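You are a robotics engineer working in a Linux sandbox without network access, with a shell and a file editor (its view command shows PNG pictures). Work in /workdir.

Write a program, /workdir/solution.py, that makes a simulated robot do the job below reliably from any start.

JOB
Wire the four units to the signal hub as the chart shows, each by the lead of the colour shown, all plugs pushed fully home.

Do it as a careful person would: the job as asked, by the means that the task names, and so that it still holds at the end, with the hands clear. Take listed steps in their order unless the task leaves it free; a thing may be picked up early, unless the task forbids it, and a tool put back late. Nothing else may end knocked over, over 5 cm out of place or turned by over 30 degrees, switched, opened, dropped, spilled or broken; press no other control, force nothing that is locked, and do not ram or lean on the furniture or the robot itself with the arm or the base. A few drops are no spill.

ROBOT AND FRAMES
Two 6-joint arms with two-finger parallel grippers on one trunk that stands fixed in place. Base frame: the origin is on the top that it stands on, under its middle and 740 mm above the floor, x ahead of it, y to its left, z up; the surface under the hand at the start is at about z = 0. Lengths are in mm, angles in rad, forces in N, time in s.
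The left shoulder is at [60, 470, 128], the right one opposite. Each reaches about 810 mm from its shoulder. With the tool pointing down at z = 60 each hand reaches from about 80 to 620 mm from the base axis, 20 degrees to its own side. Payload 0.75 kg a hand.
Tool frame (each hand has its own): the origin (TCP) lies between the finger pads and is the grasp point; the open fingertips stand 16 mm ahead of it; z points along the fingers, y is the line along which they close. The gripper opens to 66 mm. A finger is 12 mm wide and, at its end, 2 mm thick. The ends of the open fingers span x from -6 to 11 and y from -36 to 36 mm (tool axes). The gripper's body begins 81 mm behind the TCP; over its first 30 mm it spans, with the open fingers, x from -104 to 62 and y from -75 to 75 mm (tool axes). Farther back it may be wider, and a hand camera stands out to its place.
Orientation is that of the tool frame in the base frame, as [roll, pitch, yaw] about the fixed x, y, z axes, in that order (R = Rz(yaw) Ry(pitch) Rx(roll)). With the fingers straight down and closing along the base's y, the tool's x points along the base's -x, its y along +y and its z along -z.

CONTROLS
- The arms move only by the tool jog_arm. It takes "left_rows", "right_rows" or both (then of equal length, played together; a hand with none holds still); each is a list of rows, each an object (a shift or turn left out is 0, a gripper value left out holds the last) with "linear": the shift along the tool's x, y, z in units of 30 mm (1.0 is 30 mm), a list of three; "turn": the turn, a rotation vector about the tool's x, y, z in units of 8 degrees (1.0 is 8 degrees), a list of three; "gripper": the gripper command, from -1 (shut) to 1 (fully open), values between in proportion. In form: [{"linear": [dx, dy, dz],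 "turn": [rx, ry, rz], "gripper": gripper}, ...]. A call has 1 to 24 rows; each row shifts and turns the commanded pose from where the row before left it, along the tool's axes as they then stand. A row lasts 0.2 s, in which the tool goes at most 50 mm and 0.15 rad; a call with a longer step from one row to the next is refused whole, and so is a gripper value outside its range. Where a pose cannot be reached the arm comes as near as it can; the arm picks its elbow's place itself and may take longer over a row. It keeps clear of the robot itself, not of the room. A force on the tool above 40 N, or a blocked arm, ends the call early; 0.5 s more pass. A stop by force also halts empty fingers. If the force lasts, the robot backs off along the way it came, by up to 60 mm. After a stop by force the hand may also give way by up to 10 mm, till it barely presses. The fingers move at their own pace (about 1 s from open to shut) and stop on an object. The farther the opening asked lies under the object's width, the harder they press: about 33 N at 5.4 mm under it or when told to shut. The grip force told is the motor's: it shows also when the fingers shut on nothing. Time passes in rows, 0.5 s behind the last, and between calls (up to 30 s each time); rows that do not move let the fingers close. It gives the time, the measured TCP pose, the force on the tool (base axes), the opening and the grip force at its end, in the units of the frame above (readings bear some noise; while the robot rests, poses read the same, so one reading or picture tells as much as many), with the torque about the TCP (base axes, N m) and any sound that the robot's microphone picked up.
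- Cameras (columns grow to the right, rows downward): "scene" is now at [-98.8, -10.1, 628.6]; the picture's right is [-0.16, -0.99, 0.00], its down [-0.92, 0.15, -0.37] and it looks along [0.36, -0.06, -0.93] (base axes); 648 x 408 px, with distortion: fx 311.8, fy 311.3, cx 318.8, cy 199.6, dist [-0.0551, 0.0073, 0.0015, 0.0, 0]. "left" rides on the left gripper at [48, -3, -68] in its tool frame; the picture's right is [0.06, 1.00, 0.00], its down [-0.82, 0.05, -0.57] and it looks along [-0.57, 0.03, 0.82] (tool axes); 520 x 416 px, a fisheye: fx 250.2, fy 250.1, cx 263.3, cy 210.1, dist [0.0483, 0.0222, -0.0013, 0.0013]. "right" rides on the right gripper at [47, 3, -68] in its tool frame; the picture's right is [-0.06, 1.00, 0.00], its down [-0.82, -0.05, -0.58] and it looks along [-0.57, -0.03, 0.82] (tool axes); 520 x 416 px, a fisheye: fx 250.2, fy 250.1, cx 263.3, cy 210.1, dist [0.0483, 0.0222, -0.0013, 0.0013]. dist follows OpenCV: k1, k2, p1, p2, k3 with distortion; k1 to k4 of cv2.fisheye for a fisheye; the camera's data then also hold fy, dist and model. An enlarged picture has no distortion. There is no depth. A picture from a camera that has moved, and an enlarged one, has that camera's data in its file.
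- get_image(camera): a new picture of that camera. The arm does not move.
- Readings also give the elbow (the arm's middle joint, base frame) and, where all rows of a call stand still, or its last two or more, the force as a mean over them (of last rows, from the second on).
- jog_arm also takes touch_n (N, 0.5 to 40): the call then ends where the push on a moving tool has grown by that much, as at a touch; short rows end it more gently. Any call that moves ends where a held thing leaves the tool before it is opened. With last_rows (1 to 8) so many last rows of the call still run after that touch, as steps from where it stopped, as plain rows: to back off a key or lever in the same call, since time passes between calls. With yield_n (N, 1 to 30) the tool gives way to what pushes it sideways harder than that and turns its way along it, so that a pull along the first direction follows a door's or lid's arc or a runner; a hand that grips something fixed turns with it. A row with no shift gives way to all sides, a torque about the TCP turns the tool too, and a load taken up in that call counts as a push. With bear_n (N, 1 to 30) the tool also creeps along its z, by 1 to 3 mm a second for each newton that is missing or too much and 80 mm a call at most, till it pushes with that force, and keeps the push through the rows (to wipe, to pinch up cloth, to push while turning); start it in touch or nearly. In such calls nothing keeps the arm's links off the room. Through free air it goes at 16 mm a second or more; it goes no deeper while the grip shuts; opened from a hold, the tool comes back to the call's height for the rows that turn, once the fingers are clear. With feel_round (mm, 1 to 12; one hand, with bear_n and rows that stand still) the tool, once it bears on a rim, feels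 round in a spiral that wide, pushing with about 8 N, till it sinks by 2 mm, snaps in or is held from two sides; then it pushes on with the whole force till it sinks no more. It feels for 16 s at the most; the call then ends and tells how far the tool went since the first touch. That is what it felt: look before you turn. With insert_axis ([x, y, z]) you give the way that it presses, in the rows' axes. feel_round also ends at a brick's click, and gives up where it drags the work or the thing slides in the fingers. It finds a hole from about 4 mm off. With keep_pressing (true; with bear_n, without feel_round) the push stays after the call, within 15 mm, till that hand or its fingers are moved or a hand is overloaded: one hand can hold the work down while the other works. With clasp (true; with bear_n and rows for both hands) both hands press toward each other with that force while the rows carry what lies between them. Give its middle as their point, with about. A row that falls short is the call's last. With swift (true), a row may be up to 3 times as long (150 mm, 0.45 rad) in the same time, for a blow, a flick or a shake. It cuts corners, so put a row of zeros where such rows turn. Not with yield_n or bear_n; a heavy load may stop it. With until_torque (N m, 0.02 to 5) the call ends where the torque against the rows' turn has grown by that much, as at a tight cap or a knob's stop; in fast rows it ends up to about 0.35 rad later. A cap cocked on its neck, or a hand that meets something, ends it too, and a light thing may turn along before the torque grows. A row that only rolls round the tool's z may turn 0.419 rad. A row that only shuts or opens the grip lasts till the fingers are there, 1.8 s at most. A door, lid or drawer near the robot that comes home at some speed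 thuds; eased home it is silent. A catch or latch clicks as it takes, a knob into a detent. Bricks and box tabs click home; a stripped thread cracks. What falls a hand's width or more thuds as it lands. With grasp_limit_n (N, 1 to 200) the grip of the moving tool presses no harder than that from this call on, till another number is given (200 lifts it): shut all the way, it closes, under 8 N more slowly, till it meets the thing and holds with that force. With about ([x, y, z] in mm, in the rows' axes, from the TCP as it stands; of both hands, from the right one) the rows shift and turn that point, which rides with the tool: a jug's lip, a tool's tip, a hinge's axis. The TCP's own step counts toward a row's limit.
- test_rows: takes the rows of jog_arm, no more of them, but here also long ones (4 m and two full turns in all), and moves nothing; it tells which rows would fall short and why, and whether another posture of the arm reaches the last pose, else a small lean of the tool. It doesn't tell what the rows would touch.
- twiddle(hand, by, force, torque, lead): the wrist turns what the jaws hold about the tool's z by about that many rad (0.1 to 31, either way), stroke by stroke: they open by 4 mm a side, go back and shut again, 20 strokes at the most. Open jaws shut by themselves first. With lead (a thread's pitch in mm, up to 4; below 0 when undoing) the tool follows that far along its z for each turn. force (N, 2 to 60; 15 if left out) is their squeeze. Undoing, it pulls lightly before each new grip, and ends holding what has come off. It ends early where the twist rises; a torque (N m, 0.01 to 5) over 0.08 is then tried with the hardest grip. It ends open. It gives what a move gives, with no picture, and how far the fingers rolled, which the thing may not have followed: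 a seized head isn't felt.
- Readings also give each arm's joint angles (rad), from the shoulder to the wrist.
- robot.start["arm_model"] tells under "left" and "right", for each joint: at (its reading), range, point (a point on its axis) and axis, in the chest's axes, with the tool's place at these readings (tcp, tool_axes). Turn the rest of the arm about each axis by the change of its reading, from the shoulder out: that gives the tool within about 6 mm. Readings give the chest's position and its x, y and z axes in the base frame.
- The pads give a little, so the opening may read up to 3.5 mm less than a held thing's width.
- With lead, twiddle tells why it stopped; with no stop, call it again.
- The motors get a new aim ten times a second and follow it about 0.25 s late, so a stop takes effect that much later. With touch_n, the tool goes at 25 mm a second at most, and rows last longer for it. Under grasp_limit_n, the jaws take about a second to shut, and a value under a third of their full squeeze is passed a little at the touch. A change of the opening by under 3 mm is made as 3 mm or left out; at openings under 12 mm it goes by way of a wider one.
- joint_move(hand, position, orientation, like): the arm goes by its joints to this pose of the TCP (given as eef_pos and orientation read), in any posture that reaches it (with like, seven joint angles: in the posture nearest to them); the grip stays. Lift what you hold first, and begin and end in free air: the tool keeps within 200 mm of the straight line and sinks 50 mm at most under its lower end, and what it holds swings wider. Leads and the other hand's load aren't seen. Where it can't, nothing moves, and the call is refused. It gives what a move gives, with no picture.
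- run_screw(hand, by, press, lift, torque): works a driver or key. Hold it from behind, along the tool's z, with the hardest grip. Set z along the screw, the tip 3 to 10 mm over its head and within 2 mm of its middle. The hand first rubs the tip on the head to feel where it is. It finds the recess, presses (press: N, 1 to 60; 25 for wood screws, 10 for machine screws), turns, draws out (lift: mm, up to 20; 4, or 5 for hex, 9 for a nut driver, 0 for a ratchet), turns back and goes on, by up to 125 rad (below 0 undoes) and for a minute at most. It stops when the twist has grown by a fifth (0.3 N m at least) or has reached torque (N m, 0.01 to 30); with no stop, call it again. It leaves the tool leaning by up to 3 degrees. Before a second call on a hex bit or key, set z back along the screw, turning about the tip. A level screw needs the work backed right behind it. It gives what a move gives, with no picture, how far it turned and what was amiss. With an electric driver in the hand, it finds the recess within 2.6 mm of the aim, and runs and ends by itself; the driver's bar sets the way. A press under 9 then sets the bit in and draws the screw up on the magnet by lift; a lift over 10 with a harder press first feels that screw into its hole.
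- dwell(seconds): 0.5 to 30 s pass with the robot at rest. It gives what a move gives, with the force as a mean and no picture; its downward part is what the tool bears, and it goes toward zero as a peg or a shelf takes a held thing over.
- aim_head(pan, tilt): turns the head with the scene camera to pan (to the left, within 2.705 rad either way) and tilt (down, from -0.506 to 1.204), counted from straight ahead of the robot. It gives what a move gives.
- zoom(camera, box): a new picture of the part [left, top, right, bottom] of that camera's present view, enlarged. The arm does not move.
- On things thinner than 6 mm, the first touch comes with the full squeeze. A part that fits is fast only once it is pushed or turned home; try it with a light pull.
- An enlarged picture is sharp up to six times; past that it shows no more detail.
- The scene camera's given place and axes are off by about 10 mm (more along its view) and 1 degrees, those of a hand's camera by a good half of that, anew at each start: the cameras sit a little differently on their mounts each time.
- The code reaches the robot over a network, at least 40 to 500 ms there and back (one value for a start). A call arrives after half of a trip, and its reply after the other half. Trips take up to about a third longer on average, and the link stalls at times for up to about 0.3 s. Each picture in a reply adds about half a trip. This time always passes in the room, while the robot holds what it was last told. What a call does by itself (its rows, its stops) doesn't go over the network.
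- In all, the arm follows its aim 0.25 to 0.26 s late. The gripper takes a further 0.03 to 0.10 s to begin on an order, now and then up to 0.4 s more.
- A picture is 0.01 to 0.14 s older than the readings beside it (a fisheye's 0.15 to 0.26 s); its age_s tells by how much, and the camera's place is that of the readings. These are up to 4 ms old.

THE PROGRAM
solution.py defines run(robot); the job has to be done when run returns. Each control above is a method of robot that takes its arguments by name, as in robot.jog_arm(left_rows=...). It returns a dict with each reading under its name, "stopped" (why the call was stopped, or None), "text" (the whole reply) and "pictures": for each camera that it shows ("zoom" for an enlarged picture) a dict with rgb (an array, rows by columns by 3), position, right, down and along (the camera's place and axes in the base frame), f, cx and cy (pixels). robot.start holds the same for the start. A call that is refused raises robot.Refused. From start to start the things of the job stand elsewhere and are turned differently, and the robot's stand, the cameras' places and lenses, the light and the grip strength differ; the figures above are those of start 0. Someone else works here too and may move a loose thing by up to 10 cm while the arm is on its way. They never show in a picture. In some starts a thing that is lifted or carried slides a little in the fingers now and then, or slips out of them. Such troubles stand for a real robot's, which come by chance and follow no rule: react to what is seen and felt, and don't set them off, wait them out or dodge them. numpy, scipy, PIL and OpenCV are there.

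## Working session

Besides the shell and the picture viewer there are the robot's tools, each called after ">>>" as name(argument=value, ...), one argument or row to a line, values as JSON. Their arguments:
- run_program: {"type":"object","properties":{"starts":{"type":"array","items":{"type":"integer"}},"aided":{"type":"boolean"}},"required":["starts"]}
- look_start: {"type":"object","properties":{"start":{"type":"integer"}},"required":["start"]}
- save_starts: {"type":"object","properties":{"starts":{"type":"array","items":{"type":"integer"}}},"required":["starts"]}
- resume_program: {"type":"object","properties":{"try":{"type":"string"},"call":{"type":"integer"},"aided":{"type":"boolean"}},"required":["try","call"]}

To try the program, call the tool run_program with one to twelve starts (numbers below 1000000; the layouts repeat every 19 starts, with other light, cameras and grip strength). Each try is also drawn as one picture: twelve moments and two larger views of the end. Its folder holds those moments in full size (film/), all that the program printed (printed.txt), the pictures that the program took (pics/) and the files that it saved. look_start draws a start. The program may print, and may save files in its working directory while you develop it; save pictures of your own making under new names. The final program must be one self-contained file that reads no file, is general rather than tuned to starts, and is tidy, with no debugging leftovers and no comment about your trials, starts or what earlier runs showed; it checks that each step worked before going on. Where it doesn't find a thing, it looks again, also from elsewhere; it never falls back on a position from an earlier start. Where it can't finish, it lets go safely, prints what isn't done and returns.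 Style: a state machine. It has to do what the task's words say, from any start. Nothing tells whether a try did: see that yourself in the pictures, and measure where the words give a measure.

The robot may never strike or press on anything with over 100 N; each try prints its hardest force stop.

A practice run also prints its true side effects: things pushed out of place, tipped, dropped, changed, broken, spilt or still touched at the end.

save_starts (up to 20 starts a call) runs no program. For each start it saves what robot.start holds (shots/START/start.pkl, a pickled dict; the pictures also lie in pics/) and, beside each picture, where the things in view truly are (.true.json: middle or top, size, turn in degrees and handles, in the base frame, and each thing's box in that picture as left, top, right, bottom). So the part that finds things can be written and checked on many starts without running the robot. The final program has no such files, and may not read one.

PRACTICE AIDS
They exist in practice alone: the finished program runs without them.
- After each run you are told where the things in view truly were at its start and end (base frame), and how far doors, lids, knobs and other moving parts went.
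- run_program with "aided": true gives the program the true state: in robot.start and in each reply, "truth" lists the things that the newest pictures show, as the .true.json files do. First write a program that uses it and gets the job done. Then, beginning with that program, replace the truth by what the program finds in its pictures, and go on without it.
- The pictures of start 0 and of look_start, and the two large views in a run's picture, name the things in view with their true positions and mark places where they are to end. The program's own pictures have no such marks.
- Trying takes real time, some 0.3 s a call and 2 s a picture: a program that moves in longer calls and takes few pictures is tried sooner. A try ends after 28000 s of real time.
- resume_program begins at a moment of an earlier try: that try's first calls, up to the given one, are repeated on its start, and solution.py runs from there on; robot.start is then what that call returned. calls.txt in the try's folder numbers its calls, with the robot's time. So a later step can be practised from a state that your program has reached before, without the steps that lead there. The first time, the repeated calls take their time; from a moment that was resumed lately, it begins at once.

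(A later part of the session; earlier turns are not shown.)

```bash
cd /workdir && cat src/d_plug.py
```

```text
# ---------------------------------------------------------------- seeing plugs and sockets

@dataclass
class Plug:
    colour: str
    centre: np.ndarray
    axis: np.ndarray

    @property
    def tip(self):
        return self.centre + TIP_AHEAD * self.axis

    def overlaps(self, other):
        return self.colour == other.colour and np.linalg.norm(self.centre - other.centre) < 12.0

    def carried(self, pose):
        return Plug(self.colour, pose.point(self.centre), pose.R @ self.axis)

    def surface(self, back=-HANDLE_LENGTH / 2, front=HANDLE_LENGTH / 2, radius=HANDLE_RADIUS):
        """Points on the two rims of a cylinder round the plug's axis."""
        return np.vstack([ring(self.centre + along * self.axis, self.axis, radius) for along in (back, front)])


def ring(centre, axis, radius, count=48):
    angles = np.linspace(0, 2 * np.pi, count, endpoint=False)
    return centre + radius * np.c_[np.cos(angles), np.sin(angles)] @ frame(axis, [0.3, 0.1, 1.0])[:, 1:].T


class Outline:
    """The convex outline of some points in a picture."""

    def __init__(self, view, points):
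        pixels = view.project(points)
        self.corners = pixels[cv2.convexHull(pixels.astype(np.float32), returnPoints=False)[:, 0]]
        self.sides = np.roll(self.corners, -1, axis=0) - self.corners
        self.lengths = np.linalg.norm(self.sides, axis=1)
        self.normals = self.sides[:, ::-1] * [1, -1] / self.lengths[:, None]

    def distance(self, pixels):
        """How far outside each pixel lies."""
        return (pixels @ self.normals.T - np.sum(self.normals * self.corners, axis=1)).max(1)

    def samples(self, count):
        """Evenly spread points with their outward normals."""
        ends = np.cumsum(self.lengths)
        way = np.linspace(0, ends[-1], count, endpoint=False)
        side = np.searchsorted(ends, way, side="right")
        share = 1 - (ends[side] - way) / self.lengths[side]
        return self.corners[side] + share[:, None] * self.sides[side], self.normals[side]


def sample(image, pixels):
    pixels = np.asarray(pixels, np.float32)
    values = cv2.remap(image, pixels.reshape(len(pixels), -1, 2), None, cv2.INTER_LINEAR,
                       borderMode=cv2.BORDER_REPLICATE)
    return values.reshape(pixels.shape[:-1] + image.shape[2:])


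def falling_edges(image, points, normals, reach):
    """Along each normal the place, within reach, where the image falls most."""
    gap = 3
    steps = np.arange(-int(reach) - gap, int(reach) + gap + 1)
    profiles = sample(image, points[:, None] + normals[:, None] * steps[:, None])
    fall = (profiles[:, :-2 * gap] - profiles[:, 2 * gap:]) * (1.0 - 0.4 * np.abs(steps[gap:-gap]) / reach)
    first = fall.argmax(1)
    window = np.take_along_axis(profiles, first[:, None] + np.arange(2 * gap + 1), axis=1)
    share = np.clip((window - window[:, -1:]) / np.maximum(window[:, :1] - window[:, -1:], 1e-3), 0, 1)
    return points + normals * (steps[first] + share.sum(1) - 0.5)[:, None]


def fit_plug(view, guess, held=False):
    """The plug near the guess, from the outline of its handle, or None. If held, dark edges may be fingers."""
    colours = balanced(view.rgb)
    own = np.maximum(tint(colours, guess.colour), 0.0)
    others = [colour for colour in HUES if colour != guess.colour]
    darkest = 0.3 * np.percentile(colours.min(2), 90) if held else -1.0
    axes = frame(guess.axis, [0.3, 0.1, 1.0])

    def plug_at(x):
        return Plug(guess.colour, guess.centre + x[:3], unit(axes @ [1.0, *x[3:]]))

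    def edges_near(plug, reach):
        points, normals = Outline(view, plug.surface()).samples(160)
        edges = falling_edges(own, points, normals, max(reach * view.scale(plug.centre), 3.0))
        inner, outer = sample(colours, edges - 4 * normals), sample(colours, edges + 4 * normals)
        inside = tint(inner, guess.colour)
        boot = Outline(view, plug.surface(-HANDLE_LENGTH / 2 - BOOT_LENGTH, -HANDLE_LENGTH / 2, BOOT_RADIUS))
        good = (view.shows(edges, 5) & (inside > 6.0 + 0.15 * inner.max(1)) & (tint(outer, guess.colour) < 0.6 * inside)
                & (outer.min(1) > darkest) & (vividness(outer, others) < 0.25) & (boot.distance(points) > 0))
        return edges[good], normals[good]

    def offsets(x, edges):
        return Outline(view, plug_at(x).surface()).distance(edges) / view.scale(guess.centre)

    def refine(reaches):
        """How many edge points bear a fit out, and the fit."""
        x = np.zeros(5)
        for reach in reaches:
            edges, normals = edges_near(plug_at(x), reach)
            if len(edges) < 25:
                return 0, None
            x = least_squares(lambda x: np.r_[offsets(x, edges) / (0.06 * reach), x[:3] / 8.0, x[3:] / 0.3], x,
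                              loss="cauchy" if reach < 6 else "soft_l1", x_scale=[1, 1, 1, 0.05, 0.05]).x
        plug = plug_at(x)
        close = np.abs(offsets(x, edges)) < 0.2
        along = unit(np.diff(view.project([plug.centre, plug.tip]), axis=0)[0])
        ahead, aside = np.array([along, along[::-1] * [1, -1]]) @ normals[close].T
        bounded = min((aside > 0.7).sum(), (aside < -0.7).sum()) >= 6 and (np.abs(ahead) > 0.5).sum() >= 8
        log("fit", plug.colour, len(edges), close.sum(), (aside > 0.7).sum(), (aside < -0.7).sum(), (ahead > 0.5).sum(), (ahead < -0.5).sum())  # dev
        return (close.sum(), plug) if bounded and close.sum() >= max(36, 0.7 * len(edges)) else (0, None)

    return max((refine(reaches) for reaches in ((2.5, 1.5, 0.8), (5.0, 2.0, 0.8), (10.0, 5.0, 2.0, 0.8))),
               key=lambda fit: fit[0])[1]


def pin_covered(view, plug):
    """Whether a cable lies across the pin: its colour shows on the pin and, unlike a reflection, on both sides."""
    across = unit(np.cross(plug.axis, plug.centre - view.p))
    points = [[plug.centre + along * plug.axis + aside * across for aside in (-5.0, -2.0, 0.0, 2.0, 5.0)]
              for along in np.arange(HANDLE_LENGTH / 2, TIP_AHEAD + 6.0, 0.7)]
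    pixels = view.project(points)
    in_view = Outline(view, plug.surface(radius=HANDLE_RADIUS + 0.5)).distance(pixels) > 2.0
    colours = sample(balanced(view.rgb), pixels)
    for colour in HUES:
        vivid = ((vividness(colours, [colour]) > 0.25) & in_view).reshape(-1, 5)
        if (vivid[:-7, 1:4].sum(1) >= 2).sum() >= 3 and vivid[:, 0].any() and vivid[:, 4].any():
            return True
    return False


def boot_behind(view, plug):
    """Whether what shows behind the handle is the black boot and not the gleaming pin."""
    across = unit(np.cross(plug.axis, plug.centre - view.p))
    pixels = view.project([plug.centre - back * plug.axis + aside * across for aside in np.linspace(-2.4, 2.4, 5)
                           for back in HANDLE_LENGTH / 2 + np.arange(1.0, BOOT_LENGTH)])
    in_view = (Outline(view, plug.surface(radius=HANDLE_RADIUS + 0.5)).distance(pixels) > 2.0) & view.shows(pixels)
    return (sample(balanced(view.rgb), pixels).min(1)[in_view] > 45.0).sum() <= 0.2 * in_view.sum()


def fit_socket(view, guess, inward, plug=None):
    """The middle of the socket near the guess, in the plane of its face, or None."""
    value = -smooth(view.rgb, 0.6).mean(2)
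    axes = frame(inward, UP)
    scale = view.scale(guess)
    hidden = [] if plug is None else [Outline(view, plug.surface(0.0, TIP_AHEAD, PIN_RADIUS + 0.6)),
                                      Outline(view, plug.surface())]
    centre, radius = guess, SOCKET_RADIUS
    for reach in (3.0, 1.5, 0.6):
        points, normals = Outline(view, ring(centre, inward, radius)).samples(72)
        edges = falling_edges(value, points, normals, max(reach * scale, 3.0))
        inner, outer = edges - 3 * normals, edges + 3 * normals
        good = view.shows(outer, 1) & (sample(value, inner) > 0.55 * sample(value, outer))
        for outline in hidden:
            good &= outline.distance(inner) > 0
        if good.sum() < 20:
            return None
        flat = (view.on_plane(edges[good], guess, inward) - guess) @ axes[:, 1:]

        def misfit(x):
            return np.r_[(np.linalg.norm(flat - x[:2], axis=1) - x[2]) / (0.08 * reach), (x[2] - SOCKET_RADIUS) / 0.05]

        fit = least_squares(misfit, [*((centre - guess) @ axes[:, 1:]), radius], loss="cauchy")
        centre, radius = guess + axes[:, 1:] @ fit.x[:2], fit.x[2]
    close = np.abs(fit.fun[:-1]) * 0.08 * reach < 0.2
    log("socket", good.sum(), close.sum(), radius)  # dev
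    return centre if close.sum() >= 20 and abs(radius - SOCKET_RADIUS) < 0.4 else None


def fingertip_rays(lens, pictures):
    """The rays to the inner corners of both open fingertips, from pictures with differing grounds; or None."""
    left, top, right, bottom = lens.box([[6.0, y, z] for y in (-64, 64) for z in (0, 90)] + [[6.0, 0.0, -15.0]])
    value = np.max([rgb.max(2) / np.percentile(rgb.max(2), 80) for rgb in pictures], axis=0)[top:bottom, left:right]
    fine = 3
    black = (cv2.resize(smooth(value, 0.5), None, fx=fine, fy=fine, interpolation=cv2.INTER_CUBIC) < 0.5).astype(np.uint8)
    _, labels, stats, _ = cv2.connectedComponentsWithStats(cv2.morphologyEx(black, cv2.MORPH_OPEN, disc(4)))
    fingers = 1 + np.argsort(-stats[1:, cv2.CC_STAT_AREA])[:2]
    if len(fingers) < 2:
        return None
    corners = []
    for side, finger in zip((-1, 1), sorted(fingers, key=lambda label: stats[label, 0])):
        rows, columns = np.nonzero(black & cv2.dilate((labels == finger).astype(np.uint8), disc(4)))
        best = np.argmin(0.7 * side * columns + rows)
        corners.append(np.array([columns[best] + 0.5 - 0.5 * side, rows[best]]) / fine + [left - 0.5, top - 0.5])
    return lens.rays(corners)


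def fingertips(width):
    return np.array([[6.0, -width / 2, 16.0], [6.0, width / 2, 16.0]])


class TableMap:
    """What lies at one height in front of the rig, from above: row and column are x and y in mm from a corner."""

    SHAPE = (600, 1040)

    def __init__(self, views, rig, height):
        self.views = views
        self.corner = np.array([-80.0, -520.0, height])
        self.rgb = np.zeros((*self.SHAPE, 3), np.uint8)
        self.seen = np.zeros(self.SHAPE, bool)
        for view in views:
            image, shown = view.flatten(self.corner, np.array([0.0, 1.0, 0.0]), np.array([1.0, 0.0, 0.0]), self.SHAPE)
            self.rgb[shown] = image[shown]
            self.seen |= shown
        rows, columns = np.mgrid[:self.SHAPE[0], :self.SHAPE[1]]
        self.seen &= rig.local(np.dstack([rows, columns, 0 * rows]) + self.corner)[..., 0] < 30
        colours = smooth(self.rgb, 0.6)
        value, chroma = colours.max(2), np.ptp(colours, axis=2)
        self.dark = np.clip(2.0 - value / (0.3 * np.median(value[self.seen])), 0, 1) * self.seen
        self.masks = {}
        neutral = balanced(self.rgb)
        for colour in HUES:
            least = 0.4 if colour == "yellow" else 0.25  # deep shadows are yellowish
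            mask = colour_mask(self.rgb, colour) & self.seen & (cv2.dilate(vividness(neutral, [colour]), disc(3)) > least)
            self.masks[colour] = (mask & (chroma > 0.45 * cv2.dilate(chroma * mask, disc(3)))).astype(np.float32)
        self.coloured = np.max(list(self.masks.values()), axis=0)

    def pixels(self, points):
        return (np.asarray(points) - self.corner)[..., 1::-1]

    def shows_at(self, point, place):
        """Whether a point above the map's height appears at a place in one of the views."""
        return any(np.linalg.norm(view.on_plane(view.project(point), self.corner)[0] - place) < 12 for view in self.views)

    def share(self, image, centres, yaws, along, across):
        """The mean of an image over a patch that lies at each of the centres, turned by each of the yaws."""
        u, v = (grid.ravel() for grid in np.meshgrid(along, across))
        cos, sin = np.cos(yaws)[:, None], np.sin(yaws)[:, None]
        patch = np.dstack([u * sin + v * cos, u * cos - v * sin])
        return sample(image, self.pixels(centres)[:, None, None] + patch).mean(2)

    def plugs(self, colour, known):
        """What looks like a plug of that colour away from the known places, the likeliest first."""
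        mask = self.masks[colour]
        hidden = self.coloured - mask
        thick = cv2.GaussianBlur(mask, (0, 0), 4.0)
        found = []
        while thick.max() > 0.52 and len(found) < 8:
            row, column = np.unravel_index(thick.argmax(), thick.shape)
            centre, yaw = self.corner + [row, column, 0], 0.0
            for shift, swing, count in ((12.0, np.pi, 36), (2.0, 0.2, 11)):
                steps = np.linspace(-shift, shift, 9)
                centres = centre + np.array([[x, y, 0.0] for x in steps for y in steps])
                yaws = yaw + np.linspace(-swing, swing, count)
                handle = self.share(mask + 0.6 * hidden, centres, yaws, range(-15, 16, 3), np.linspace(-6.5, 6.5, 6))
                beside = self.share(mask, centres, yaws, np.linspace(-15, 15, 7), [-11, -9.5, 9.5, 11])
                ends = self.share(mask, centres, yaws, [-22, -20, 20, 22], [-5, 0, 5])
                boot = self.share(np.maximum(self.dark, 0.3 * hidden), centres, yaws, [-26, -24, -22], [-2, 0, 2])
                score = handle - 0.5 * beside - 0.4 * ends + 0.4 * boot
                i, j = np.unravel_index(score.argmax(), score.shape)
                centre, yaw = centres[i], yaws[j]
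            cv2.circle(thick, (int(column), int(row)), 10, 0.0, -1)
            ends = self.pixels([centre + way * 12 * direction(yaw) for way in (-1, 1)]).astype(int)
            cv2.line(thick, tuple(ends[0]), tuple(ends[1]), 0.0, 18)
            found.append((score[i, j], Plug(colour, centre, direction(yaw))))
        found.sort(key=lambda entry: -entry[0])
        log("plugs", colour, [(round(float(s), 2), p.centre[:2].round().tolist(), round(np.degrees(yaw_of(p.axis)))) for s, p in found])  # dev
        plugs = []
        for score, plug in found:
            twice = any(plug.overlaps(other) for other in plugs)
            if score > 0.85 and not twice and not any(self.shows_at(place, plug.centre) for place in known):
                plugs.append(plug)
        return plugs

    def depth_in(self, socket, inward, colour):
        """How deep the pin of a plug of that colour is in a socket, or None if no such plug shows there."""
        depths = np.arange(4.0, PIN_LENGTH + 4.0)
        centres, yaws = socket + (depths[:, None] - TIP_AHEAD) * inward, np.array([yaw_of(inward)])
        maybe = 0.5 * self.masks[colour] + 0.5 * self.coloured
        handle = self.share(maybe, centres, yaws, np.linspace(-16, 16, 17), [-5, -2, 2, 5])[:, 0]
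        ends = self.share(self.masks[colour], centres, yaws, [-23, -21, 21, 23], [-5, -2, 2, 5])[:, 0]
        score = handle - 0.3 * ends
        return float(depths[score > score.max() - 0.02].mean()) if handle.max() > 0.55 else None

    def clutter(self, plugs, ignored=None):
        """Where cables and these plugs lie, without one plug and the start of its cable."""
        things = self.coloured.copy()
        for plug in plugs:
            ends = self.pixels([plug.centre - 28 * plug.axis, plug.tip]).round().astype(int)
            cv2.line(things, tuple(ends[0]), tuple(ends[1]), 1.0, 8)
        if ignored is not None:
            body = self.pixels(ignored.surface(-30.0, TIP_AHEAD + 2, HANDLE_RADIUS + 2.5)).round().astype(np.int32)
            cv2.fillConvexPoly(things, cv2.convexHull(body), 0.0)
        return things

    def way_along(self, colour, start, radius):
        """For each pixel of a lead how far along the cable it is from a circle round a place; else -1."""
        bridged = cv2.dilate(self.masks[colour], disc(7)) * np.maximum(self.coloured, self.dark)
        line = (cv2.dilate(np.maximum(self.masks[colour], bridged), disc(2)) > 0).astype(np.uint8)
        front = cv2.circle(np.zeros_like(line), tuple(self.pixels(start).round().astype(int)), radius, 1, -1) & line
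        way = np.full(self.SHAPE, -1.0)
        for step in range(0, 600, 3):
            way[front > 0] = step
            front = cv2.dilate(front, disc(3)) & line & (way < 0)
        return np.where(self.masks[colour] > 0, way, -1.0)

    def far_end(self, colour, start):
        """The end of the visible cable that begins nearest to a place, or None."""
        places = np.argwhere(cv2.erode(self.masks[colour], disc(1)) > 0) @ np.eye(2, 3) + self.corner
        if len(places) == 0:
            return None
        way = self.way_along(colour, places[np.linalg.norm(places - start, axis=1).argmin()], 6)
        return self.corner + [*np.unravel_index(way.argmax(), way.shape), 0]

    def cable_holds(self, colour, end):
        """Places to take a cable near its end: how far from the end, the place, and the direction to the end."""
        way = self.way_along(colour, end, 36)
        pixels = np.argwhere(way >= 0)
        ways = way[tuple(pixels.T)]
        holds = []
        for pixel in pixels[(ways >= 9) & (ways <= 130) & (ways % 9 == 0)]:
            near = np.linalg.norm(pixels - pixel, axis=1) < 10
            middle = pixels[near].mean(0)
            spread, axes = np.linalg.eigh(np.cov(pixels[near].T, bias=True))
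            place = np.array([*(middle + self.corner[:2]), CABLE_RADIUS])
            if spread[1] > 6 * spread[0] > 0 and all(np.linalg.norm(place - hold[1]) > 7 for hold in holds):
                rising = (pixels[near] - middle) @ axes[:, 1] @ ways[near] > 0
                holds.append((way[tuple(pixel)], place, np.r_[-axes[:, 1] if rising else axes[:, 1], 0.0]))
        return holds
```

```bash
cd /workdir && cat src/e_arm.py src/f_cal.py
```

```text
# ---------------------------------------------------------------- the arms

HOLD = np.array([0.0, 0.0, 12.0])  # where the middle of a held handle lies in the tool's frame


class Setback(Exception):
    """A step did not work out; the job goes on from a fresh look at the table."""


class Arm:
    """One arm with its gripper and camera.

    Poses are true ones: the offsets of the joints' readings and of the camera's mount are allowed for.
    The joints trail their aim, so `aim` and `q` (what is read) are kept apart.
    """

    JOINTS = [0, 1, 3, 4, 5, 6]
    STIFFNESS = np.array([68.0, 250.0, 250.0, 58.0, 115.0, 60.0]) * 1e3
    FULL_WIDTH = 66.0

    def __init__(self, robot, hand):
        self.robot, self.hand, self.side = robot, hand, SIDE[hand]
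        start = robot.start
        model = start["arm_model"][hand]
        chest = Pose(start["chest position"])
        self.home = np.array(model["at"])[self.JOINTS]
        self.limits = np.array(model["range"])[self.JOINTS]
        self.pivots = chest.point(np.array(model["point"])[self.JOINTS])
        self.axes = np.array([unit(model["axis"][joint]) for joint in self.JOINTS])
        self.tool = Pose(chest.point(model["tcp"]), Rotation.from_matrix(np.transpose(model["tool_axes"])).as_matrix())
        self.offsets = np.zeros(6)
        self.mount = Pose()
        self.snapped = False
        self.take(start)
        self.aim = self.q.copy()
        lens = View(start["pictures"][hand])
        self.lens = lens.placed(self.read.inverse().times(lens))

    def take(self, reply):
        self.read = Pose(reply[f"{self.hand}_eef_pos"],
                         Rotation.from_euler("xyz", reply[f"{self.hand}_orientation"]).as_matrix())
        self.q = self.solve(self.read, np.array(reply[f"{self.hand}_joint angles"])[self.JOINTS])
        self.width = reply[f"{self.hand}_width"]
        self.force = np.array(reply[f"{self.hand}_wrist_force"])
        self.snapped = self.snapped or "snap" in reply["text"]
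        self.reply = reply

    @property
    def pose(self):
        return self.forward(self.q + self.offsets)

    def camera_at(self, q):
        return self.forward(q + self.offsets).times(self.lens).times(self.mount)

    def chain(self, q):
        """The tool's pose, and the pivots and axes of the joints."""
        link, pivots, axes = Pose(), [], []
        for pivot, axis, angle in zip(self.pivots, self.axes, q - self.home):
            pivots.append(link.point(pivot))
            axes.append(link.R @ axis)
            spin = turn(axis, angle)
            link = link.times(Pose(pivot - spin @ pivot, spin))
        return link.times(self.tool), np.array(pivots), np.array(axes)

    def forward(self, q):
        return self.chain(q)[0]

    def solve(self, pose, q):
        q = np.array(q, float)
        for _ in range(60):
            tool, pivots, axes = self.chain(q)
            error = np.r_[pose.p - tool.p, rotvec(pose.R @ tool.R.T)]
            step = np.linalg.lstsq(np.vstack([np.cross(axes, tool.p - pivots).T, axes.T]), error, rcond=None)[0]
            q += step * min(1.0, 0.4 / (np.abs(step).max() + 1e-12))
            if np.abs(step).max() < 1e-5:
                break
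        return q

    def joints_for(self, pose, spare=0.0):
        """The readings at which the tool is at a pose, or None if that leaves less than `spare` of the reach."""
        wrist = pose.point(self.tool.local(self.pivots[4]))
        reach = np.linalg.norm(np.diff(self.pivots[[1, 2, 4]], axis=0), axis=1).sum()
        if np.linalg.norm(wrist - self.pivots[1]) > reach - 8.0 - spare:
            return None
        seed = self.home.copy()
        swing = wrap(yaw_of(wrist - self.pivots[1]) - yaw_of(self.pivots[4] - self.pivots[1]))
        seed[0] += swing * self.axes[0, 2]
        seed[5] += wrap(yaw_of(pose.R[:, 1]) - yaw_of(self.tool.R[:, 1]) - swing) * self.axes[5, 2]
        q = wrap(self.solve(pose, seed) - self.offsets)
        inside = np.all((q > self.limits[:, 0] + 0.03) & (q < self.limits[:, 1] - 0.03))
        return q if inside and np.linalg.norm(self.forward(q + self.offsets).p - pose.p) < 0.5 else None

    def within_reach(self, pose):
        """The pose or, if that is too far from the shoulder or too near it, the same shifted till it can be reached."""
        inwards = unit((self.pivots[1] - pose.p) * [1, 1, 0])
        shifted = (pose.shifted(way * inwards) for way in sorted(range(-100, 160, 5), key=abs))
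        return next((near for near in shifted if self.joints_for(near, 4.0) is not None), pose)

    def target(self, pose):
        q = self.joints_for(pose)
        if q is None:
            raise Setback(f"the {self.hand} arm cannot reach {pose.p.round()}")
        return q

    def rows(self, start, end, step):
        """Rows that take the tool on a straight line from one set of readings to another."""
        first, last = self.forward(start), self.forward(end)
        axes = [self.forward(q).R for q in np.linspace(start, end, 9)]
        swing = 8 * max(np.linalg.norm(rotvec(a.T @ b)) for a, b in zip(axes, axes[1:]))
        count = max(int(np.ceil(max(np.linalg.norm(last.p - first.p) / step, swing / 0.12))), 1)
        axes = [self.forward(q).R for q in np.linspace(start, end, count + 1)]
        return [{"linear": ((last.p - first.p) @ a / count / 30.0).tolist(),
                 "turn": (rotvec(a.T @ b) / np.radians(8.0)).tolist()} for a, b in zip(axes, axes[1:])]

    def jog(self, rows):
        """Play rows; False if the robot stopped them."""
        for first in range(0, len(rows), 24):
            self.take(self.robot.jog_arm(**{f"{self.hand}_rows": rows[first:first + 24]}))
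            log_reply(self)  # dev
            if self.reply["stopped"]:
                self.aim = self.q.copy()
                return False
        return True

    def send(self, aim, step=30.0):
        rows = self.rows(self.aim, aim, step)
        self.aim = aim
        return self.jog(rows)

    def move(self, *poses, step=30.0):
        """Go through poses in free air."""
        aims = [self.aim] + [self.target(pose) for pose in poses]
        rows = [row for start, end in zip(aims, aims[1:]) for row in self.rows(start, end, step)]
        self.aim = aims[-1]
        arrived = self.jog(rows)
        if not arrived or np.abs(self.aim - self.q).max() > 0.08:
            self.aim = self.q.copy()
            raise Setback(f"the {self.hand} arm was held up on its way")

    def lag(self, q):
        """How far the aim must lead before the joints start to turn up, and to turn down."""
        stretch = np.linalg.norm((self.forward(q).p - self.pivots[1])[:2])
        lift = 0.008 + 0.013 * np.clip((stretch - 330.0) / 200.0, 0.0, 1.3)
        up = np.array([0.002, 0.004, 0.006, 0.004, 0.001, 0.002])
        return up, -np.array([0.003, lift, 0.006, 0.001, 0.003, 0.004])

    def step_to(self, pose, most=0.04):
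        """One correction towards a pose, with the joints' lag allowed for."""
        target = self.target(pose)
        error, lead = target - self.q, self.aim - self.q
        up, down = self.lag(target)
        lead = np.where(error > 0.002, np.maximum(lead, up), np.where(error < -0.002, np.minimum(lead, down), lead))
        return self.send(target + np.clip(lead, -most, most), 15.0)

    def settle(self, pose, within, point=(0.0, 0.0, 0.0), tries=8):
        """Correct until a point of the tool is that near its place; tells whether it is."""
        for count in range(tries + 1):
            miss = self.pose.point(point) - pose.point(point)
            close = np.all(np.abs(miss) < within) and np.linalg.norm(rotvec(self.pose.R @ pose.R.T)) < 0.025
            if close or count == tries or not self.step_to(pose):
                log("settle", count, miss)  # dev
                return close

    def give(self, force, point):
        """How far the aim must lead for the tool to push with a force at a point."""
        _, pivots, axes = self.chain(self.q + self.offsets)
        return np.cross(axes, point - pivots) @ force / self.STIFFNESS

    def grip(self, width):
        self.jog([{"gripper": 2.0 * width / self.FULL_WIDTH - 1.0}, {}, {}])

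    def picture(self, box=None):
        """A picture of the hand's camera at rest, enlarged on a box if one is given."""
        self.take(self.robot.dwell(seconds=0.5))
        reply = self.robot.get_image(camera=self.hand) if box is None else self.robot.zoom(camera=self.hand, box=box)
        return View(next(iter(reply["pictures"].values()))).placed(self.camera_at(self.q))

    def look(self, points):
        """An enlarged picture of some points."""
        return self.picture(self.lens.placed(self.camera_at(self.q)).box(points))


class Stroke:
    """A straight move into or out of a socket in small steps. `at` gives the tool's pose for a depth along the way."""

    MOST_FORCE = 26.0
    MOST_LEAD = 72.0  # with its aim farther ahead, the arm counts as blocked

    def __init__(self, arm, at, way):
        self.arm, self.at, self.way = arm, at, way
        here = arm.target(at(self.depth))
        self.lead = np.where(arm.target(at(self.depth + 1.0)) > here, *arm.lag(here))

    @property
    def depth(self):
        return (self.arm.pose.point(HOLD) - self.at(0.0).point(HOLD)) @ self.way

    def step(self, length, force=0.0, steering=0.0, wiggle=np.zeros(3)):
        """Go on by a length, steering back to the line; tells how far the tool got."""
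        arm, before = self.arm, self.depth
        aim = arm.target(self.at(before + length)) + self.lead + arm.give(wiggle, arm.pose.point(HOLD) + 30 * self.way)
        push = arm.give(force * self.way, arm.pose.point(HOLD))
        while push.any() and np.linalg.norm(arm.forward(aim + push).p - arm.read.p) > self.MOST_LEAD:
            push *= 0.99 * (np.abs(push).max() > 0.01)
        arm.send(aim + push, 6.0)
        log("step %.1f F%.1f" % (length, force), "%.1f" % self.depth, ((arm.pose.point(HOLD) - self.at(self.depth).point(HOLD)) @ frame(self.way, [0, 1, 0]))[1:], arm.force)  # dev
        up, down = arm.lag(arm.q)
        self.lead = np.clip(self.lead + steering * (arm.target(self.at(self.depth)) - arm.q), down - 0.008, up + 0.008)
        return self.depth - before

    def advance(self, depth, length):
        """Go through free air to a depth."""
        for _ in range(12):
            if self.depth < depth - 0.7:
                self.step(np.clip(depth - self.depth, 1.5, length), steering=0.6)

    def enter(self):
        """Feel the pin into the mouth with a light push; tells whether it went in."""
        self.advance(-1.0, 2.0)
        force = 0.0
        while self.depth < 7.0 and force < 12.0:
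            if self.step(1.8, force, steering=0.4) < 0.6:
                force += np.clip(force, 0.5, 2.0)
        return self.depth > 6.0

    def drive(self, depth, done=lambda: False):
        """Go on with growing force, wiggling where it sticks, until that is done or a depth is reached; ease off."""
        arm, force = self.arm, 2.0
        outwards = unit((arm.pose.p - arm.pivots[1]) * [1, 1, 0]) * np.sign(self.way[0])
        wiggles = 3 * [-4 * UP, 4 * outwards, 4 * UP, 2 * outwards]
        wiggle = np.zeros(3)
        for _ in range(40):
            if done() or self.depth >= depth or not wiggles:
                break
            if self.step(2.0, force, wiggle=wiggle) < 1.5:
                wiggle = wiggles.pop(0) if force >= 17.0 else wiggle
                force = min(force + np.clip(34.0 - np.linalg.norm(arm.force), 0.0, 3.0), self.MOST_FORCE)
            if arm.reply["stopped"]:
                return
        arm.send(arm.q + self.lead / 2, 12.0)

    def push_home(self):
        """Tells whether the plug snapped home."""
        self.arm.snapped = False
        self.drive(PIN_LENGTH + 7.0, lambda: self.arm.snapped)
        return self.arm.snapped

    def back_off(self):
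        for _ in range(3):
            self.arm.step_to(self.at(self.depth - 4.0))


# ---------------------------------------------------------------- calibration on the sockets

class Rig(Pose):
    """The row of boxes. Its x points into the sockets; `spread` holds their y: the hub's four, then the units'."""

    def __init__(self, x, y, yaw, *units):
        super().__init__([x, y, 0.0], turn(UP, yaw))
        self.figures = np.array([x, y, yaw, *units])
        self.yaw = yaw
        self.inward = self.R[:, 0]
        self.spread = np.r_[HUB_PITCH * np.array([1.5, 0.5, -0.5, -1.5]), units]
        self.sockets = self.point([[0.0, y, SOCKET_HEIGHT] for y in self.spread])

    @classmethod
    def through(cls, hub, units):
        along = unit(units[0] - units[-1])
        scale = 3 * HUB_PITCH / np.linalg.norm(hub[0] - hub[-1])
        return cls(*hub.mean(0)[:2], yaw_of(along) - np.pi / 2, *((units - hub.mean(0)) @ along * scale))


def sight_sockets(view, spots, sockets, doubt):
    """Which sockets a view's spots are if its axes are off by `doubt`: a score, their indices, and the camera's rays."""
    best, pairs = 0.0, []
    if not spots:
        return best, [], []
    rays = view.rays([spot[0] for spot in spots])
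    ranges = np.linalg.norm(sockets - view.p, axis=1)
    expected = (sockets - view.p) / ranges[:, None]
    size = np.array([spot[1] for spot in spots])[:, None] * ranges / (2 * SOCKET_RADIUS * view.focal[0])
    possible = (rays @ expected.T > np.cos(doubt)) & (size > 0.65) & (size < 1.6)
    for (a, i), (b, j) in itertools.combinations_with_replacement(np.argwhere(possible), 2):
        if (a == b) != (i == j) or abs(rays[a] @ rays[b] - expected[i] @ expected[j]) > 0.03:
            continue
        count = 1 if a == b else 2
        spin = Rotation.align_vectors(expected[[i, j][:count]], rays[[a, b][:count]])[0]
        off = np.where(possible, np.arccos(np.clip(spin.apply(rays) @ expected.T, -1, 1)), np.inf)
        matched = [(off[:, k].argmin(), k) for k in range(len(sockets)) if off[:, k].min() < 0.025]
        score = sum(1 - off[pair] / 0.05 for pair in matched) - 0.7 * spin.magnitude() / doubt
        if score > best:
            best, pairs = score, matched
    return best, [k for _, k in pairs], rays[[a for a, _ in pairs]] @ view.R


class Calibration:
    """Finds the rig's place, the offsets of the joints' readings and the cameras' mounts from sightings."""

    RIG_DOUBT = np.array([20.0, 20.0, 0.02, 6.0, 6.0, 6.0, 6.0])
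    ARM_DOUBT = np.array([0.02, 0.02, 0.02, 0.05, 0.05, 0.05, 5.0, 5.0, 10.0, 0.01, 0.01, 0.01])

    def __init__(self, arms, rig):
        self.arms, self.rig = arms, rig
        self.first = np.r_[rig.figures, np.zeros(12 * len(arms))]
        self.doubt = np.r_[self.RIG_DOUBT, np.tile(self.ARM_DOUBT, len(arms))]
        self.x = np.zeros(len(self.first))
        self.views = {arm: [] for arm in arms}
        self.sightings = {arm: [] for arm in arms}
        self.tips = {}
        self.adopt(self.x)

    def adopt(self, x):
        figures = self.first + x * self.doubt
        self.rig = Rig(*figures[:7])
        for arm, own in zip(self.arms, figures[7:].reshape(-1, 12)):
            arm.offsets, arm.mount = own[:6], nudge(own[6:])

    def add(self, arm):
        """Take in a picture. The hub's sockets look alike, so the first that counts has to show a unit's too."""
        view = arm.picture()
        spots = dark_spots(view.rgb, 3.0, 26.0)
        self.views[arm].append((arm.q, view, spots))
        keep("calview", arm.hand, arm.q, view)  # dev
        if self.sightings[arm]:
            self.match(arm, 0.1)
        else:
            towards = self.rig.R @ unit((self.rig.sockets[0] - view.p) @ self.rig.R * [1, 0, 1])
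            _, indices, rays = max((sight_sockets(view, spots, self.rig.sockets + way * towards, 0.28)
                                    for way in range(-56, 57, 8)), key=lambda sighting: sighting[0])
            log("first", indices, _)  # dev
            if len(indices) > 4:
                self.sightings[arm] = [(arm.q, indices, rays)]
                self.fit()

    def add_fingertips(self, arm):
        rays = fingertip_rays(arm.lens, [view.rgb for _, view, _ in self.views[arm]])
        if rays is None:
            raise Setback(f"the {arm.hand} camera does not show the fingertips")
        self.tips[arm] = rays @ arm.lens.R
        self.fit()

    def match(self, arm, doubt):
        """Name the sockets in all of an arm's pictures afresh, and fit again."""
        sightings = [(q, *sight_sockets(view.placed(arm.camera_at(q)), spots, self.rig.sockets, doubt)[1:])
                     for q, view, spots in self.views[arm]]
        self.sightings[arm] = [sighting for sighting in sightings if sighting[1]]
        self.fit()

    def misses(self, arm):
        """For each sighting of an arm the angles between the rays seen and expected."""
        return [bearings(arm.camera_at(q), self.rig.sockets[indices]) - rays for q, indices, rays in self.sightings[arm]]

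    def misfit(self, x):
        self.adopt(x)
        sockets = np.concatenate([[], *(miss.ravel() for arm in self.arms for miss in self.misses(arm))]) / 0.002
        tips = [bearings(arm.lens.times(arm.mount), fingertips(arm.FULL_WIDTH)) - rays for arm, rays in self.tips.items()]
        return np.r_[x, sockets / (1 + (sockets / 2) ** 2) ** 0.25, np.ravel(tips) / 0.0015]

    def fit(self):
        self.x = least_squares(self.misfit, self.x, ftol=1e-3, max_nfev=25).x
        self.adopt(self.x)

    def agreeing(self, arm):
        """How many of an arm's sightings the fit explains."""
        return sum(np.abs(miss).max() < 0.008 for miss in self.misses(arm))


def bearings(camera, points):
    local = camera.local(points)
    return local / np.linalg.norm(local, axis=1)[:, None]


def head_correction(view, rays, sockets):
    """The move of the head's camera, in its own frame, that puts its rays through the sockets."""
    doubt = np.array([8.0, 8.0, 12.0, 0.015, 0.015, 0.015])

    def misfit(x):
        return np.r_[x, (bearings(view.times(nudge(x * doubt)), sockets) - rays).ravel() / 0.001]

    return nudge(least_squares(misfit, np.zeros(6), loss="soft_l1").x * doubt)
```

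```bash
cd /workdir && cat src/g_plan.py src/h_job.py
```

```text
# ---------------------------------------------------------------- planning

TILT = 22.0
REACH_SPARE = 22.0
CABLE_SPAN = 400.0  # how far apart the plugs of a lead may be taken
CABLE_HOLD = 55.0  # a cable is handled as if a plug lay this far ahead of the fingers


def above_table(pose, opening):
    """The pose, raised if need be till the fingertips clear the table."""
    corners = list(itertools.product((-6.0, 6.0), (-opening / 2, opening / 2), [16.0]))
    return pose.shifted(max(0.5 - pose.point(corners)[:, 2].min(), 0.0) * UP)


@dataclass(frozen=True)
class Grasp:
    """How the hand meets a plug: angles in degrees, and how far ahead of the handle's middle the fingers close."""
    tilt: float = TILT
    roll: float = 0.0
    skew: float = 0.0
    ahead: float = 0.0

    @property
    def opening(self):
        return (32.0 if self.ahead == -CABLE_HOLD else 25.0) + 0.3 * abs(self.skew)

    @property
    def awkwardness(self):
        return abs(self.tilt - TILT) / 12 + abs(self.roll) / 14 + abs(self.skew) / 18 + max(self.ahead, 0) / 8 + min(abs(self.ahead), 12) / 12

    def pose(self, plug):
        lean = hand_pose(np.zeros(3), *np.radians([self.skew, self.tilt, self.roll]))
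        axes = frame(plug.axis, np.cross(UP, plug.axis)) @ lean.R
        return above_table(Pose(plug.centre + self.ahead * plug.axis - axes @ HOLD, axes), self.opening)

    def held(self, colour):
        """Where the plug should lie in the tool's frame once the fingers have shut on it."""
        axis = direction(np.pi, np.radians(self.tilt))
        return Plug(colour, HOLD - self.ahead * axis, axis)


GRASPS = [Grasp(*way) for way in itertools.product((TILT, 32.0, 12.0), (0.0, 13.0, -13.0),
                                                   (0.0, 15.0, -15.0, 30.0, -30.0), (0.0, -7.0, 5.0, -12.0, 11.0))]
CABLE_GRASPS = [Grasp(tilt, roll, 0.0, -CABLE_HOLD) for tilt in (10.0, -8.0, 24.0) for roll in (0.0, 8.0, -8.0)]


@dataclass
class Task:
    """A plug to take to a socket or, where that cannot be done at once, to a free spot."""
    arm: Arm
    plug: Plug
    grasp: Grasp = Grasp()
    socket: int = None
    spot: Plug = None
    held: Plug = None  # how the plug lies in the tool's frame while it is off the table
    measured: bool = False
    setbacks: int = 0

    @property
    def by_cable(self):
        return self.grasp in CABLE_GRASPS


def pose_putting(held, tip, axis):
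    """The pose of the tool at which a held plug has its tip at a place and points along an axis."""
    axes = frame(axis, np.cross(UP, axis)) @ frame(held.axis, [0.0, 1.0, 0.0]).T
    return Pose(tip - axes @ held.tip, axes)


def gripper_points(opening):
    """Points on the fingers, the rail, the camera with its bracket, and the wrist, in the tool's frame."""
    points = []
    for z in np.linspace(16, -69, 9):
        x, y = np.interp(-z, [-16, 59], [6, 28]), opening / 2 + np.interp(-z, [-16, 34, 69], [2, 24, 27])
        points += itertools.product((-x, 0, x), (-y, y), [z])
    points += itertools.product((-35, 0, 30), np.linspace(-76, 76, 9), (-69, -106))
    points += itertools.product([62], (-16, 16), (-59, -85))
    points += itertools.product((-65, -110), (-28, 0, 28), (-88, -138))
    points += itertools.product((-40, 0, 40), (-40, 0, 40), (-150, -200, -240))
    return np.array(points, float)


class Planner:
    """Picks the next plug, the hand and grasp for it, and where it goes."""

    def __init__(self, arms, rig, table, plugs, seated, misses):
        self.arms, self.rig, self.table, self.plugs, self.misses = arms, rig, table, plugs, misses
        self.seats = {plug.colour: plug.centre for plug in seated.values()}
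        boxes = [([0, -102, 0], [75, 102, 66])]
        for y in rig.spread[4:]:
            boxes += [([0, y - 42, 0], [70, y + 42, 66]), ([10, y - 38, 0], [70, y + 38, 135])]
        boxes += [([-55, rig.spread[socket] - 9, 0], [0, rig.spread[socket] + 9, 43]) for socket in seated]
        pole = rig.local(np.zeros(3))
        boxes += [(pole - [50, 50, 0], pole + [48, 50, 45]), (pole - [120, 30, 0], pole + [30, 30, 700])]
        for arm in arms:
            foot = rig.local(arm.pivots[0] * [1, 1, 0])
            boxes.append((foot - [95, 95, 0], foot + [95, 95, 190]))
        self.low, self.high = np.array(boxes, float).transpose(1, 0, 2)

    def clearance(self, pose, opening):
        points = self.rig.local(pose.point(gripper_points(opening)))[:, None]
        return np.linalg.norm(np.maximum(np.maximum(self.low - points, points - self.high), 0), axis=2).min()

    def fits(self, arm, plug, grasp, spare=5.0):
        pose = grasp.pose(plug)
        return self.clearance(pose, grasp.opening) > 6.0 and all(
            arm.joints_for(pose.shifted(height * UP), spare) is not None for height in (0.0, 70.0))

    def reaches(self, arm, socket):
        seated = Plug("", self.rig.sockets[socket] - HANDLE_LENGTH / 2 * self.rig.inward, self.rig.inward)
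        return arm.joints_for(Grasp().pose(seated), REACH_SPARE) is not None

    def room_behind(self, task, pose, most):
        """How far, up to `most`, the hand can draw a plug back along the table and then lift it."""
        for way in np.linspace(most, 0.0, 7):
            back = pose.shifted(-way * task.plug.axis)
            if self.clearance(back, 15.0) > 6.0 and task.arm.joints_for(back.shifted(70 * UP), 4.0) is not None:
                return way
        return 0.0

    def cable_ahead(self, plug):
        """Whether a cable lies over the front of a plug, or close to it."""
        things = self.table.coloured.copy()
        handle = self.table.pixels(plug.surface(-18.0, 19.0, HANDLE_RADIUS + 2)).round().astype(np.int32)
        cv2.fillConvexPoly(things, cv2.convexHull(handle), 0.0)
        things = np.maximum(things, self.table.coloured - self.table.masks[plug.colour])
        yaw = np.array([yaw_of(plug.axis)])
        return self.table.share(things, [plug.centre], yaw, np.arange(4, 56), np.arange(-5, 6)).item() > 0.03

    def crowding(self, image, plug, grasp, aside):
        """The share of the ground at some distances beside the fingers' middle that things take up."""
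        yaw = np.array([yaw_of(plug.axis) + np.radians(grasp.skew)])
        middle = plug.centre + (grasp.ahead - 1.0) * plug.axis
        return self.table.share(image, [middle], yaw, np.linspace(-9, 9, 10), np.r_[aside, -aside]).item()

    def missed(self, arm, plug, grasp):
        """How much the earlier misses at about the same place count against a grasp."""
        place = grasp.pose(plug).p
        return sum(1.0 + (miss.arm is arm and miss.grasp == grasp) for miss in self.misses
                   if miss.plug.colour == plug.colour and np.linalg.norm(miss.grasp.pose(miss.plug).p - place) < 15)

    def best_grasp(self, arm, plug, grasps):
        """The cost of the best of some grasps with an arm, how much is in its way, and that grasp; or None."""
        if np.linalg.norm((plug.centre - arm.pivots[1])[:2]) > 760:
            return None
        things = self.table.clutter(self.plugs, plug if grasps is GRASPS else None)
        cables = self.table.coloured - self.table.masks[plug.colour]
        options = []
        for grasp in grasps:
            in_way = (10 * self.crowding(things, plug, grasp, np.linspace(10, grasp.opening / 2 + 6, 5))
                      + 20 * self.crowding(cables, plug, grasp, np.array([1.0, 3.0, 5.0, 7.0])))
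            options.append((grasp.awkwardness + in_way + self.missed(arm, plug, grasp), in_way, grasp))
        options.sort(key=lambda option: option[0])
        return next((option for option in options if self.fits(arm, plug, option[2])), None)

    def free_spot(self, task, taker):
        """A clear place where the task's arm can lay its plug and another arm can take it; or None."""
        things = self.table.clutter([other for other in self.plugs if other is not task.plug], task.plug)
        things -= 0.6 * self.table.masks[task.plug.colour] * things
        options = []
        for back, y, yaw in itertools.product(range(90, 330, 15), range(-210, 211, 15), range(-80, 81, 20)):
            spot = Plug(task.plug.colour, self.rig.point([-back, y, HANDLE_RADIUS]), direction(np.radians(yaw)))
            wrist = spot.centre[1] - 70 * spot.axis[1]
            slack = np.linalg.norm(spot.centre - self.seats.get(spot.colour, spot.centre)) < CABLE_SPAN
            if slack and spot.centre[0] > 110 and (abs(wrist) < 85 or (taker is task.arm and wrist * taker.side > 0)):
                centres, yaws = [spot.centre], np.array([yaw_of(spot.axis)])
                under = self.table.share(things, centres, yaws, np.arange(-30, 48, 3), np.arange(-21, 22, 3)).item()
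                around = self.table.share(things, centres, yaws, np.arange(-60, 70, 4), np.arange(-48, 49, 4)).item()
                swing = abs(wrap(yaws[0] - yaw_of(task.plug.axis)))
                options.append((40 * under + 20 * around + 0.7 * swing + abs(back - 140) / 200, spot))
        options.sort(key=lambda option: option[0])
        laying = Grasp(task.grasp.tilt, ahead=task.grasp.ahead)
        return next((spot for _, spot in options if self.clearance(laying.pose(spot), 25.0) > 25.0
                     and self.fits(task.arm, spot, laying, 25.0) and self.fits(taker, spot, Grasp(), 25.0)), None)

    def taker(self, socket):
        """The arm that is nearer to a socket."""
        return max(self.arms, key=lambda arm: arm.side * self.rig.sockets[socket][1])

    def first_task(self, options, socket):
        """Of (cost, task) pairs the cheapest task that has a socket or gets a spot; or None."""
        for _, task in sorted(options, key=lambda option: option[0]):
            if task.socket is None:
                task.spot = self.free_spot(task, self.taker(socket))
            if task.socket is not None or task.spot is not None:
                return task
        return None

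    def by_handle(self, colour, socket, most_in_way):
        """The task that brings a plug of a colour to a socket, or nearer to it; or None."""
        options = []
        for plug, arm in itertools.product(self.plugs, self.arms):
            option = self.best_grasp(arm, plug, GRASPS) if plug.colour == colour else None
            if option is not None and option[1] < most_in_way:
                direct = self.reaches(arm, socket) and option[2].ahead < 8.0
                cost = option[0] - self.rig.local(plug.centre)[0] / 80 + 3.0 * (not direct)
                log("  option", plug.colour, plug.centre[:2], arm.hand, option, direct, cost)  # dev
                options.append((cost, Task(arm, plug, option[2], socket if direct else None)))
        return self.first_task(options, socket)

    def by_cable(self, colour, socket):
        """The task that draws a buried or cornered plug into the open by its cable; or None."""
        seat = self.seats.get(colour, self.rig.point([200.0, 0.0, 0.0]))
        ends = [plug.centre for plug in self.plugs if plug.colour == colour] or [self.table.far_end(colour, seat)]
        options = []
        for end in (end for end in ends if end is not None):
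            for (way, place, towards), arm in itertools.product(self.table.cable_holds(colour, end), self.arms):
                plug = Plug(colour, place + CABLE_HOLD * towards + UP, towards)
                option = self.best_grasp(arm, plug, CABLE_GRASPS)
                if option is not None:
                    near_seat = np.linalg.norm(place - seat) < 150
                    options.append((option[0] + 2 * option[1] + way / 40 + 4 * near_seat, Task(arm, plug, option[2])))
        return self.first_task(options, socket)

    def lead_order(self, open_sockets):
        """The colours still to be wired: a begun lead first, then those that lie near the rig."""
        waiting = [colour for colour, sockets in open_sockets.items() if sockets]

        def rank(colour):
            places = [self.rig.local(plug.centre) for plug in self.plugs if plug.colour == colour]
            crossing = any(place[1] * self.rig.spread[open_sockets[colour][0]] < 0 for place in places)
            return len(open_sockets[colour]), min((-place[0] for place in places), default=500) + 50 * crossing

        return sorted(waiting, key=rank)


# ---------------------------------------------------------------- the job

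MOST_SURVEYS = 4
MOST_ROUNDS = 48
MOST_SETBACKS = 30
MOST_PRESSES = 2
AIM_BELOW = 1.0  # a held pin is seen that much lower than it is
HEAD_AIMS = [(0.0, 0.98), (0.0, 0.85), (0.15, 1.05), (-0.15, 0.92)]

# Where a hand looks at the sockets from: before the faces, to its own side, height, yaw to that side, tilt (degrees).
CALIBRATION_VIEWS = [(100, 110, 170, -12, 38), (110, 50, 160, 0, 42), (150, 110, 120, -22, 28), (150, 210, 135, -45, 15),
                     (160, 270, 110, 0, 30), (130, 350, 95, -35, 22), (70, 335, 80, 0, 22), (70, 205, 80, 0, 22),
                     (120, 170, 85, 25, 22), (110, 80, 80, -25, 22), (80, 30, 80, 0, 22)]


class Job:
    def __init__(self, robot):
        self.robot = robot
        self.arms = [Arm(robot, hand) for hand in SIDE]
        self.head = None
        self.head_fix = Pose()
        self.head_sockets = None
        self.rig = None
        self.wanted = {}  # socket -> colour
        self.entered = set()  # sockets with a pin in them
        self.home = set()  # sockets whose plug has snapped home
        self.pressed = Counter()  # socket -> tries at a plug that is part way in
        self.planner = None
        self.task = None
        self.misses = []  # the tasks that failed since a plug last went home
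        self.fumbles = Counter()  # colour -> misses at its handle since it was last drawn by its cable
        self.turned = []  # plugs that a hand's camera found to point the other way than the map suggests
        self.surveys = 0
        self.rounds = 0

    # ---- looking with the head

    def park(self, arm):
        arm.move(hand_pose([230.0, arm.side * 430.0, 280.0]), step=40.0)

    def aim_head(self, pan, tilt):
        self.robot.aim_head(pan=pan, tilt=tilt)
        self.robot.dwell(seconds=0.5)
        self.head = View(self.robot.get_image(camera="scene")["pictures"]["scene"])

    def head_view(self, points):
        """An enlarged picture of these points from the head."""
        place = self.head.times(self.head_fix)
        reply = self.robot.zoom(camera="scene", box=self.head.placed(place).box(points))
        return View(reply["pictures"]["zoom"]).placed(place)

    def read_rig(self):
        """The sockets as the head sees them, and the colour that the chart asks for in each; or None."""
        tiles = [[[x, y + dy, SOCKET_HEIGHT] for x in (250, 510) for dy in (-180, 180)] for y in (-300, 0, 300)]
        found = pick_sockets([place for tile in tiles for place in socket_candidates(self.head_view(tile))])
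        if found is None:
            return None
        sockets, rig = np.vstack(found), Rig.through(*found)
        labels = []
        for index, place in enumerate(sockets):
            view = self.head_view([place + rig.R @ [0, y, z] for y in (-50, 50) for z in (-10, 35)])
            labels.append(socket_label(view, place, rig.inward, 14 if index < 4 else 40))
        for half, far in ((290, 190), (380, 290)):
            chart = rig.point([[x, y, z] for y in (-half, half) for x, z in ((90, 10), (far, 230))])
            words = chart_words(self.head_view(chart).rgb)
            if words is not None:
                units = match_print([name for name, _ in words.values()], labels[4:])
                ports = match_print([letter for _, letter in words.values()], labels[:4])
                if units is not None and ports is not None:
                    return sockets, rig, dict(zip([*map(int, ports), *(4 + int(u) for u in units)], 2 * list(words)))
        return None

    def map_table(self):
        """Maps at the height of lying plugs and of seated ones."""
        tiles = [[[x, y, 0.0] for x in (-50, self.rig.p[0] + 20) for y in ys] for ys in ((-420, 20), (-20, 420))]
        views = [self.head_view(tile) for tile in tiles]
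        return TableMap(views, self.rig, HANDLE_RADIUS), TableMap(views, self.rig, SOCKET_HEIGHT)

    def search_table(self):
        """A map from the hands' cameras, for a plug that the head does not find."""
        views = []
        for arm in self.arms:
            for y in (330.0, 110.0):
                arm.move(arm.within_reach(hand_pose([self.rig.p[0] - 40.0, arm.side * y, 200.0])))
                view = arm.picture()
                corners = [[x, arm.side * y + aside, 0.0] for x in (60.0, self.rig.p[0]) for aside in (-120, 120)]
                views += [view, arm.look(corners)]
            self.park(arm)
        return TableMap(views[::2] + views[1::2], self.rig, HANDLE_RADIUS)

    # ---- states

    def survey(self):
        """Find the sockets and read the chart."""
        self.surveys += 1
        if self.surveys > MOST_SURVEYS:
            return None
        for arm in self.arms:
            self.park(arm)
        for pan, tilt in HEAD_AIMS:
            self.aim_head(pan, tilt)
            reading = self.read_rig()
            if reading is not None:
                self.head_sockets, self.rig, self.wanted = reading
                log("rig", self.rig.figures, self.wanted)  # dev
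                return self.calibrate
        raise Setback("the sockets or the chart cannot be made out")

    def calibrate(self):
        """Look at the sockets with each hand from several places, to learn where the hands really are."""
        calibration = Calibration(self.arms, self.rig)
        change = 8.0 * (self.surveys - 1)
        for arm in self.arms:
            for back, side, height, yaw, tilt in CALIBRATION_VIEWS:
                rig = calibration.rig
                pose = hand_pose(rig.point([-back, arm.side * (side + change), height + change]),
                                 rig.yaw + arm.side * np.radians(yaw), np.radians(tilt))
                if arm.joints_for(pose) is not None:
                    arm.move(pose)
                    calibration.add(arm)
            self.park(arm)
            calibration.add_fingertips(arm)
        for arm in self.arms:
            calibration.match(arm, 0.03)
        for arm in self.arms:  # dev
            log("cal", arm.hand, arm.offsets * 1e3, arm.mount.p, rotvec(arm.mount.R) * 1e3, [(len(m), round(float(np.abs(m).max()) * 1e3, 1)) for m in calibration.misses(arm)])  # dev
        if min(calibration.agreeing(arm) for arm in self.arms) < 7:
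            raise Setback("the hands' views of the sockets do not agree")
        self.rig = calibration.rig
        self.head_fix = head_correction(self.head, bearings(self.head, self.head_sockets), self.rig.sockets)
        log("rig", self.rig.figures, np.degrees(self.rig.yaw), "head", self.head_fix.p, rotvec(self.head_fix.R) * 1e3)  # dev
        return self.choose
```

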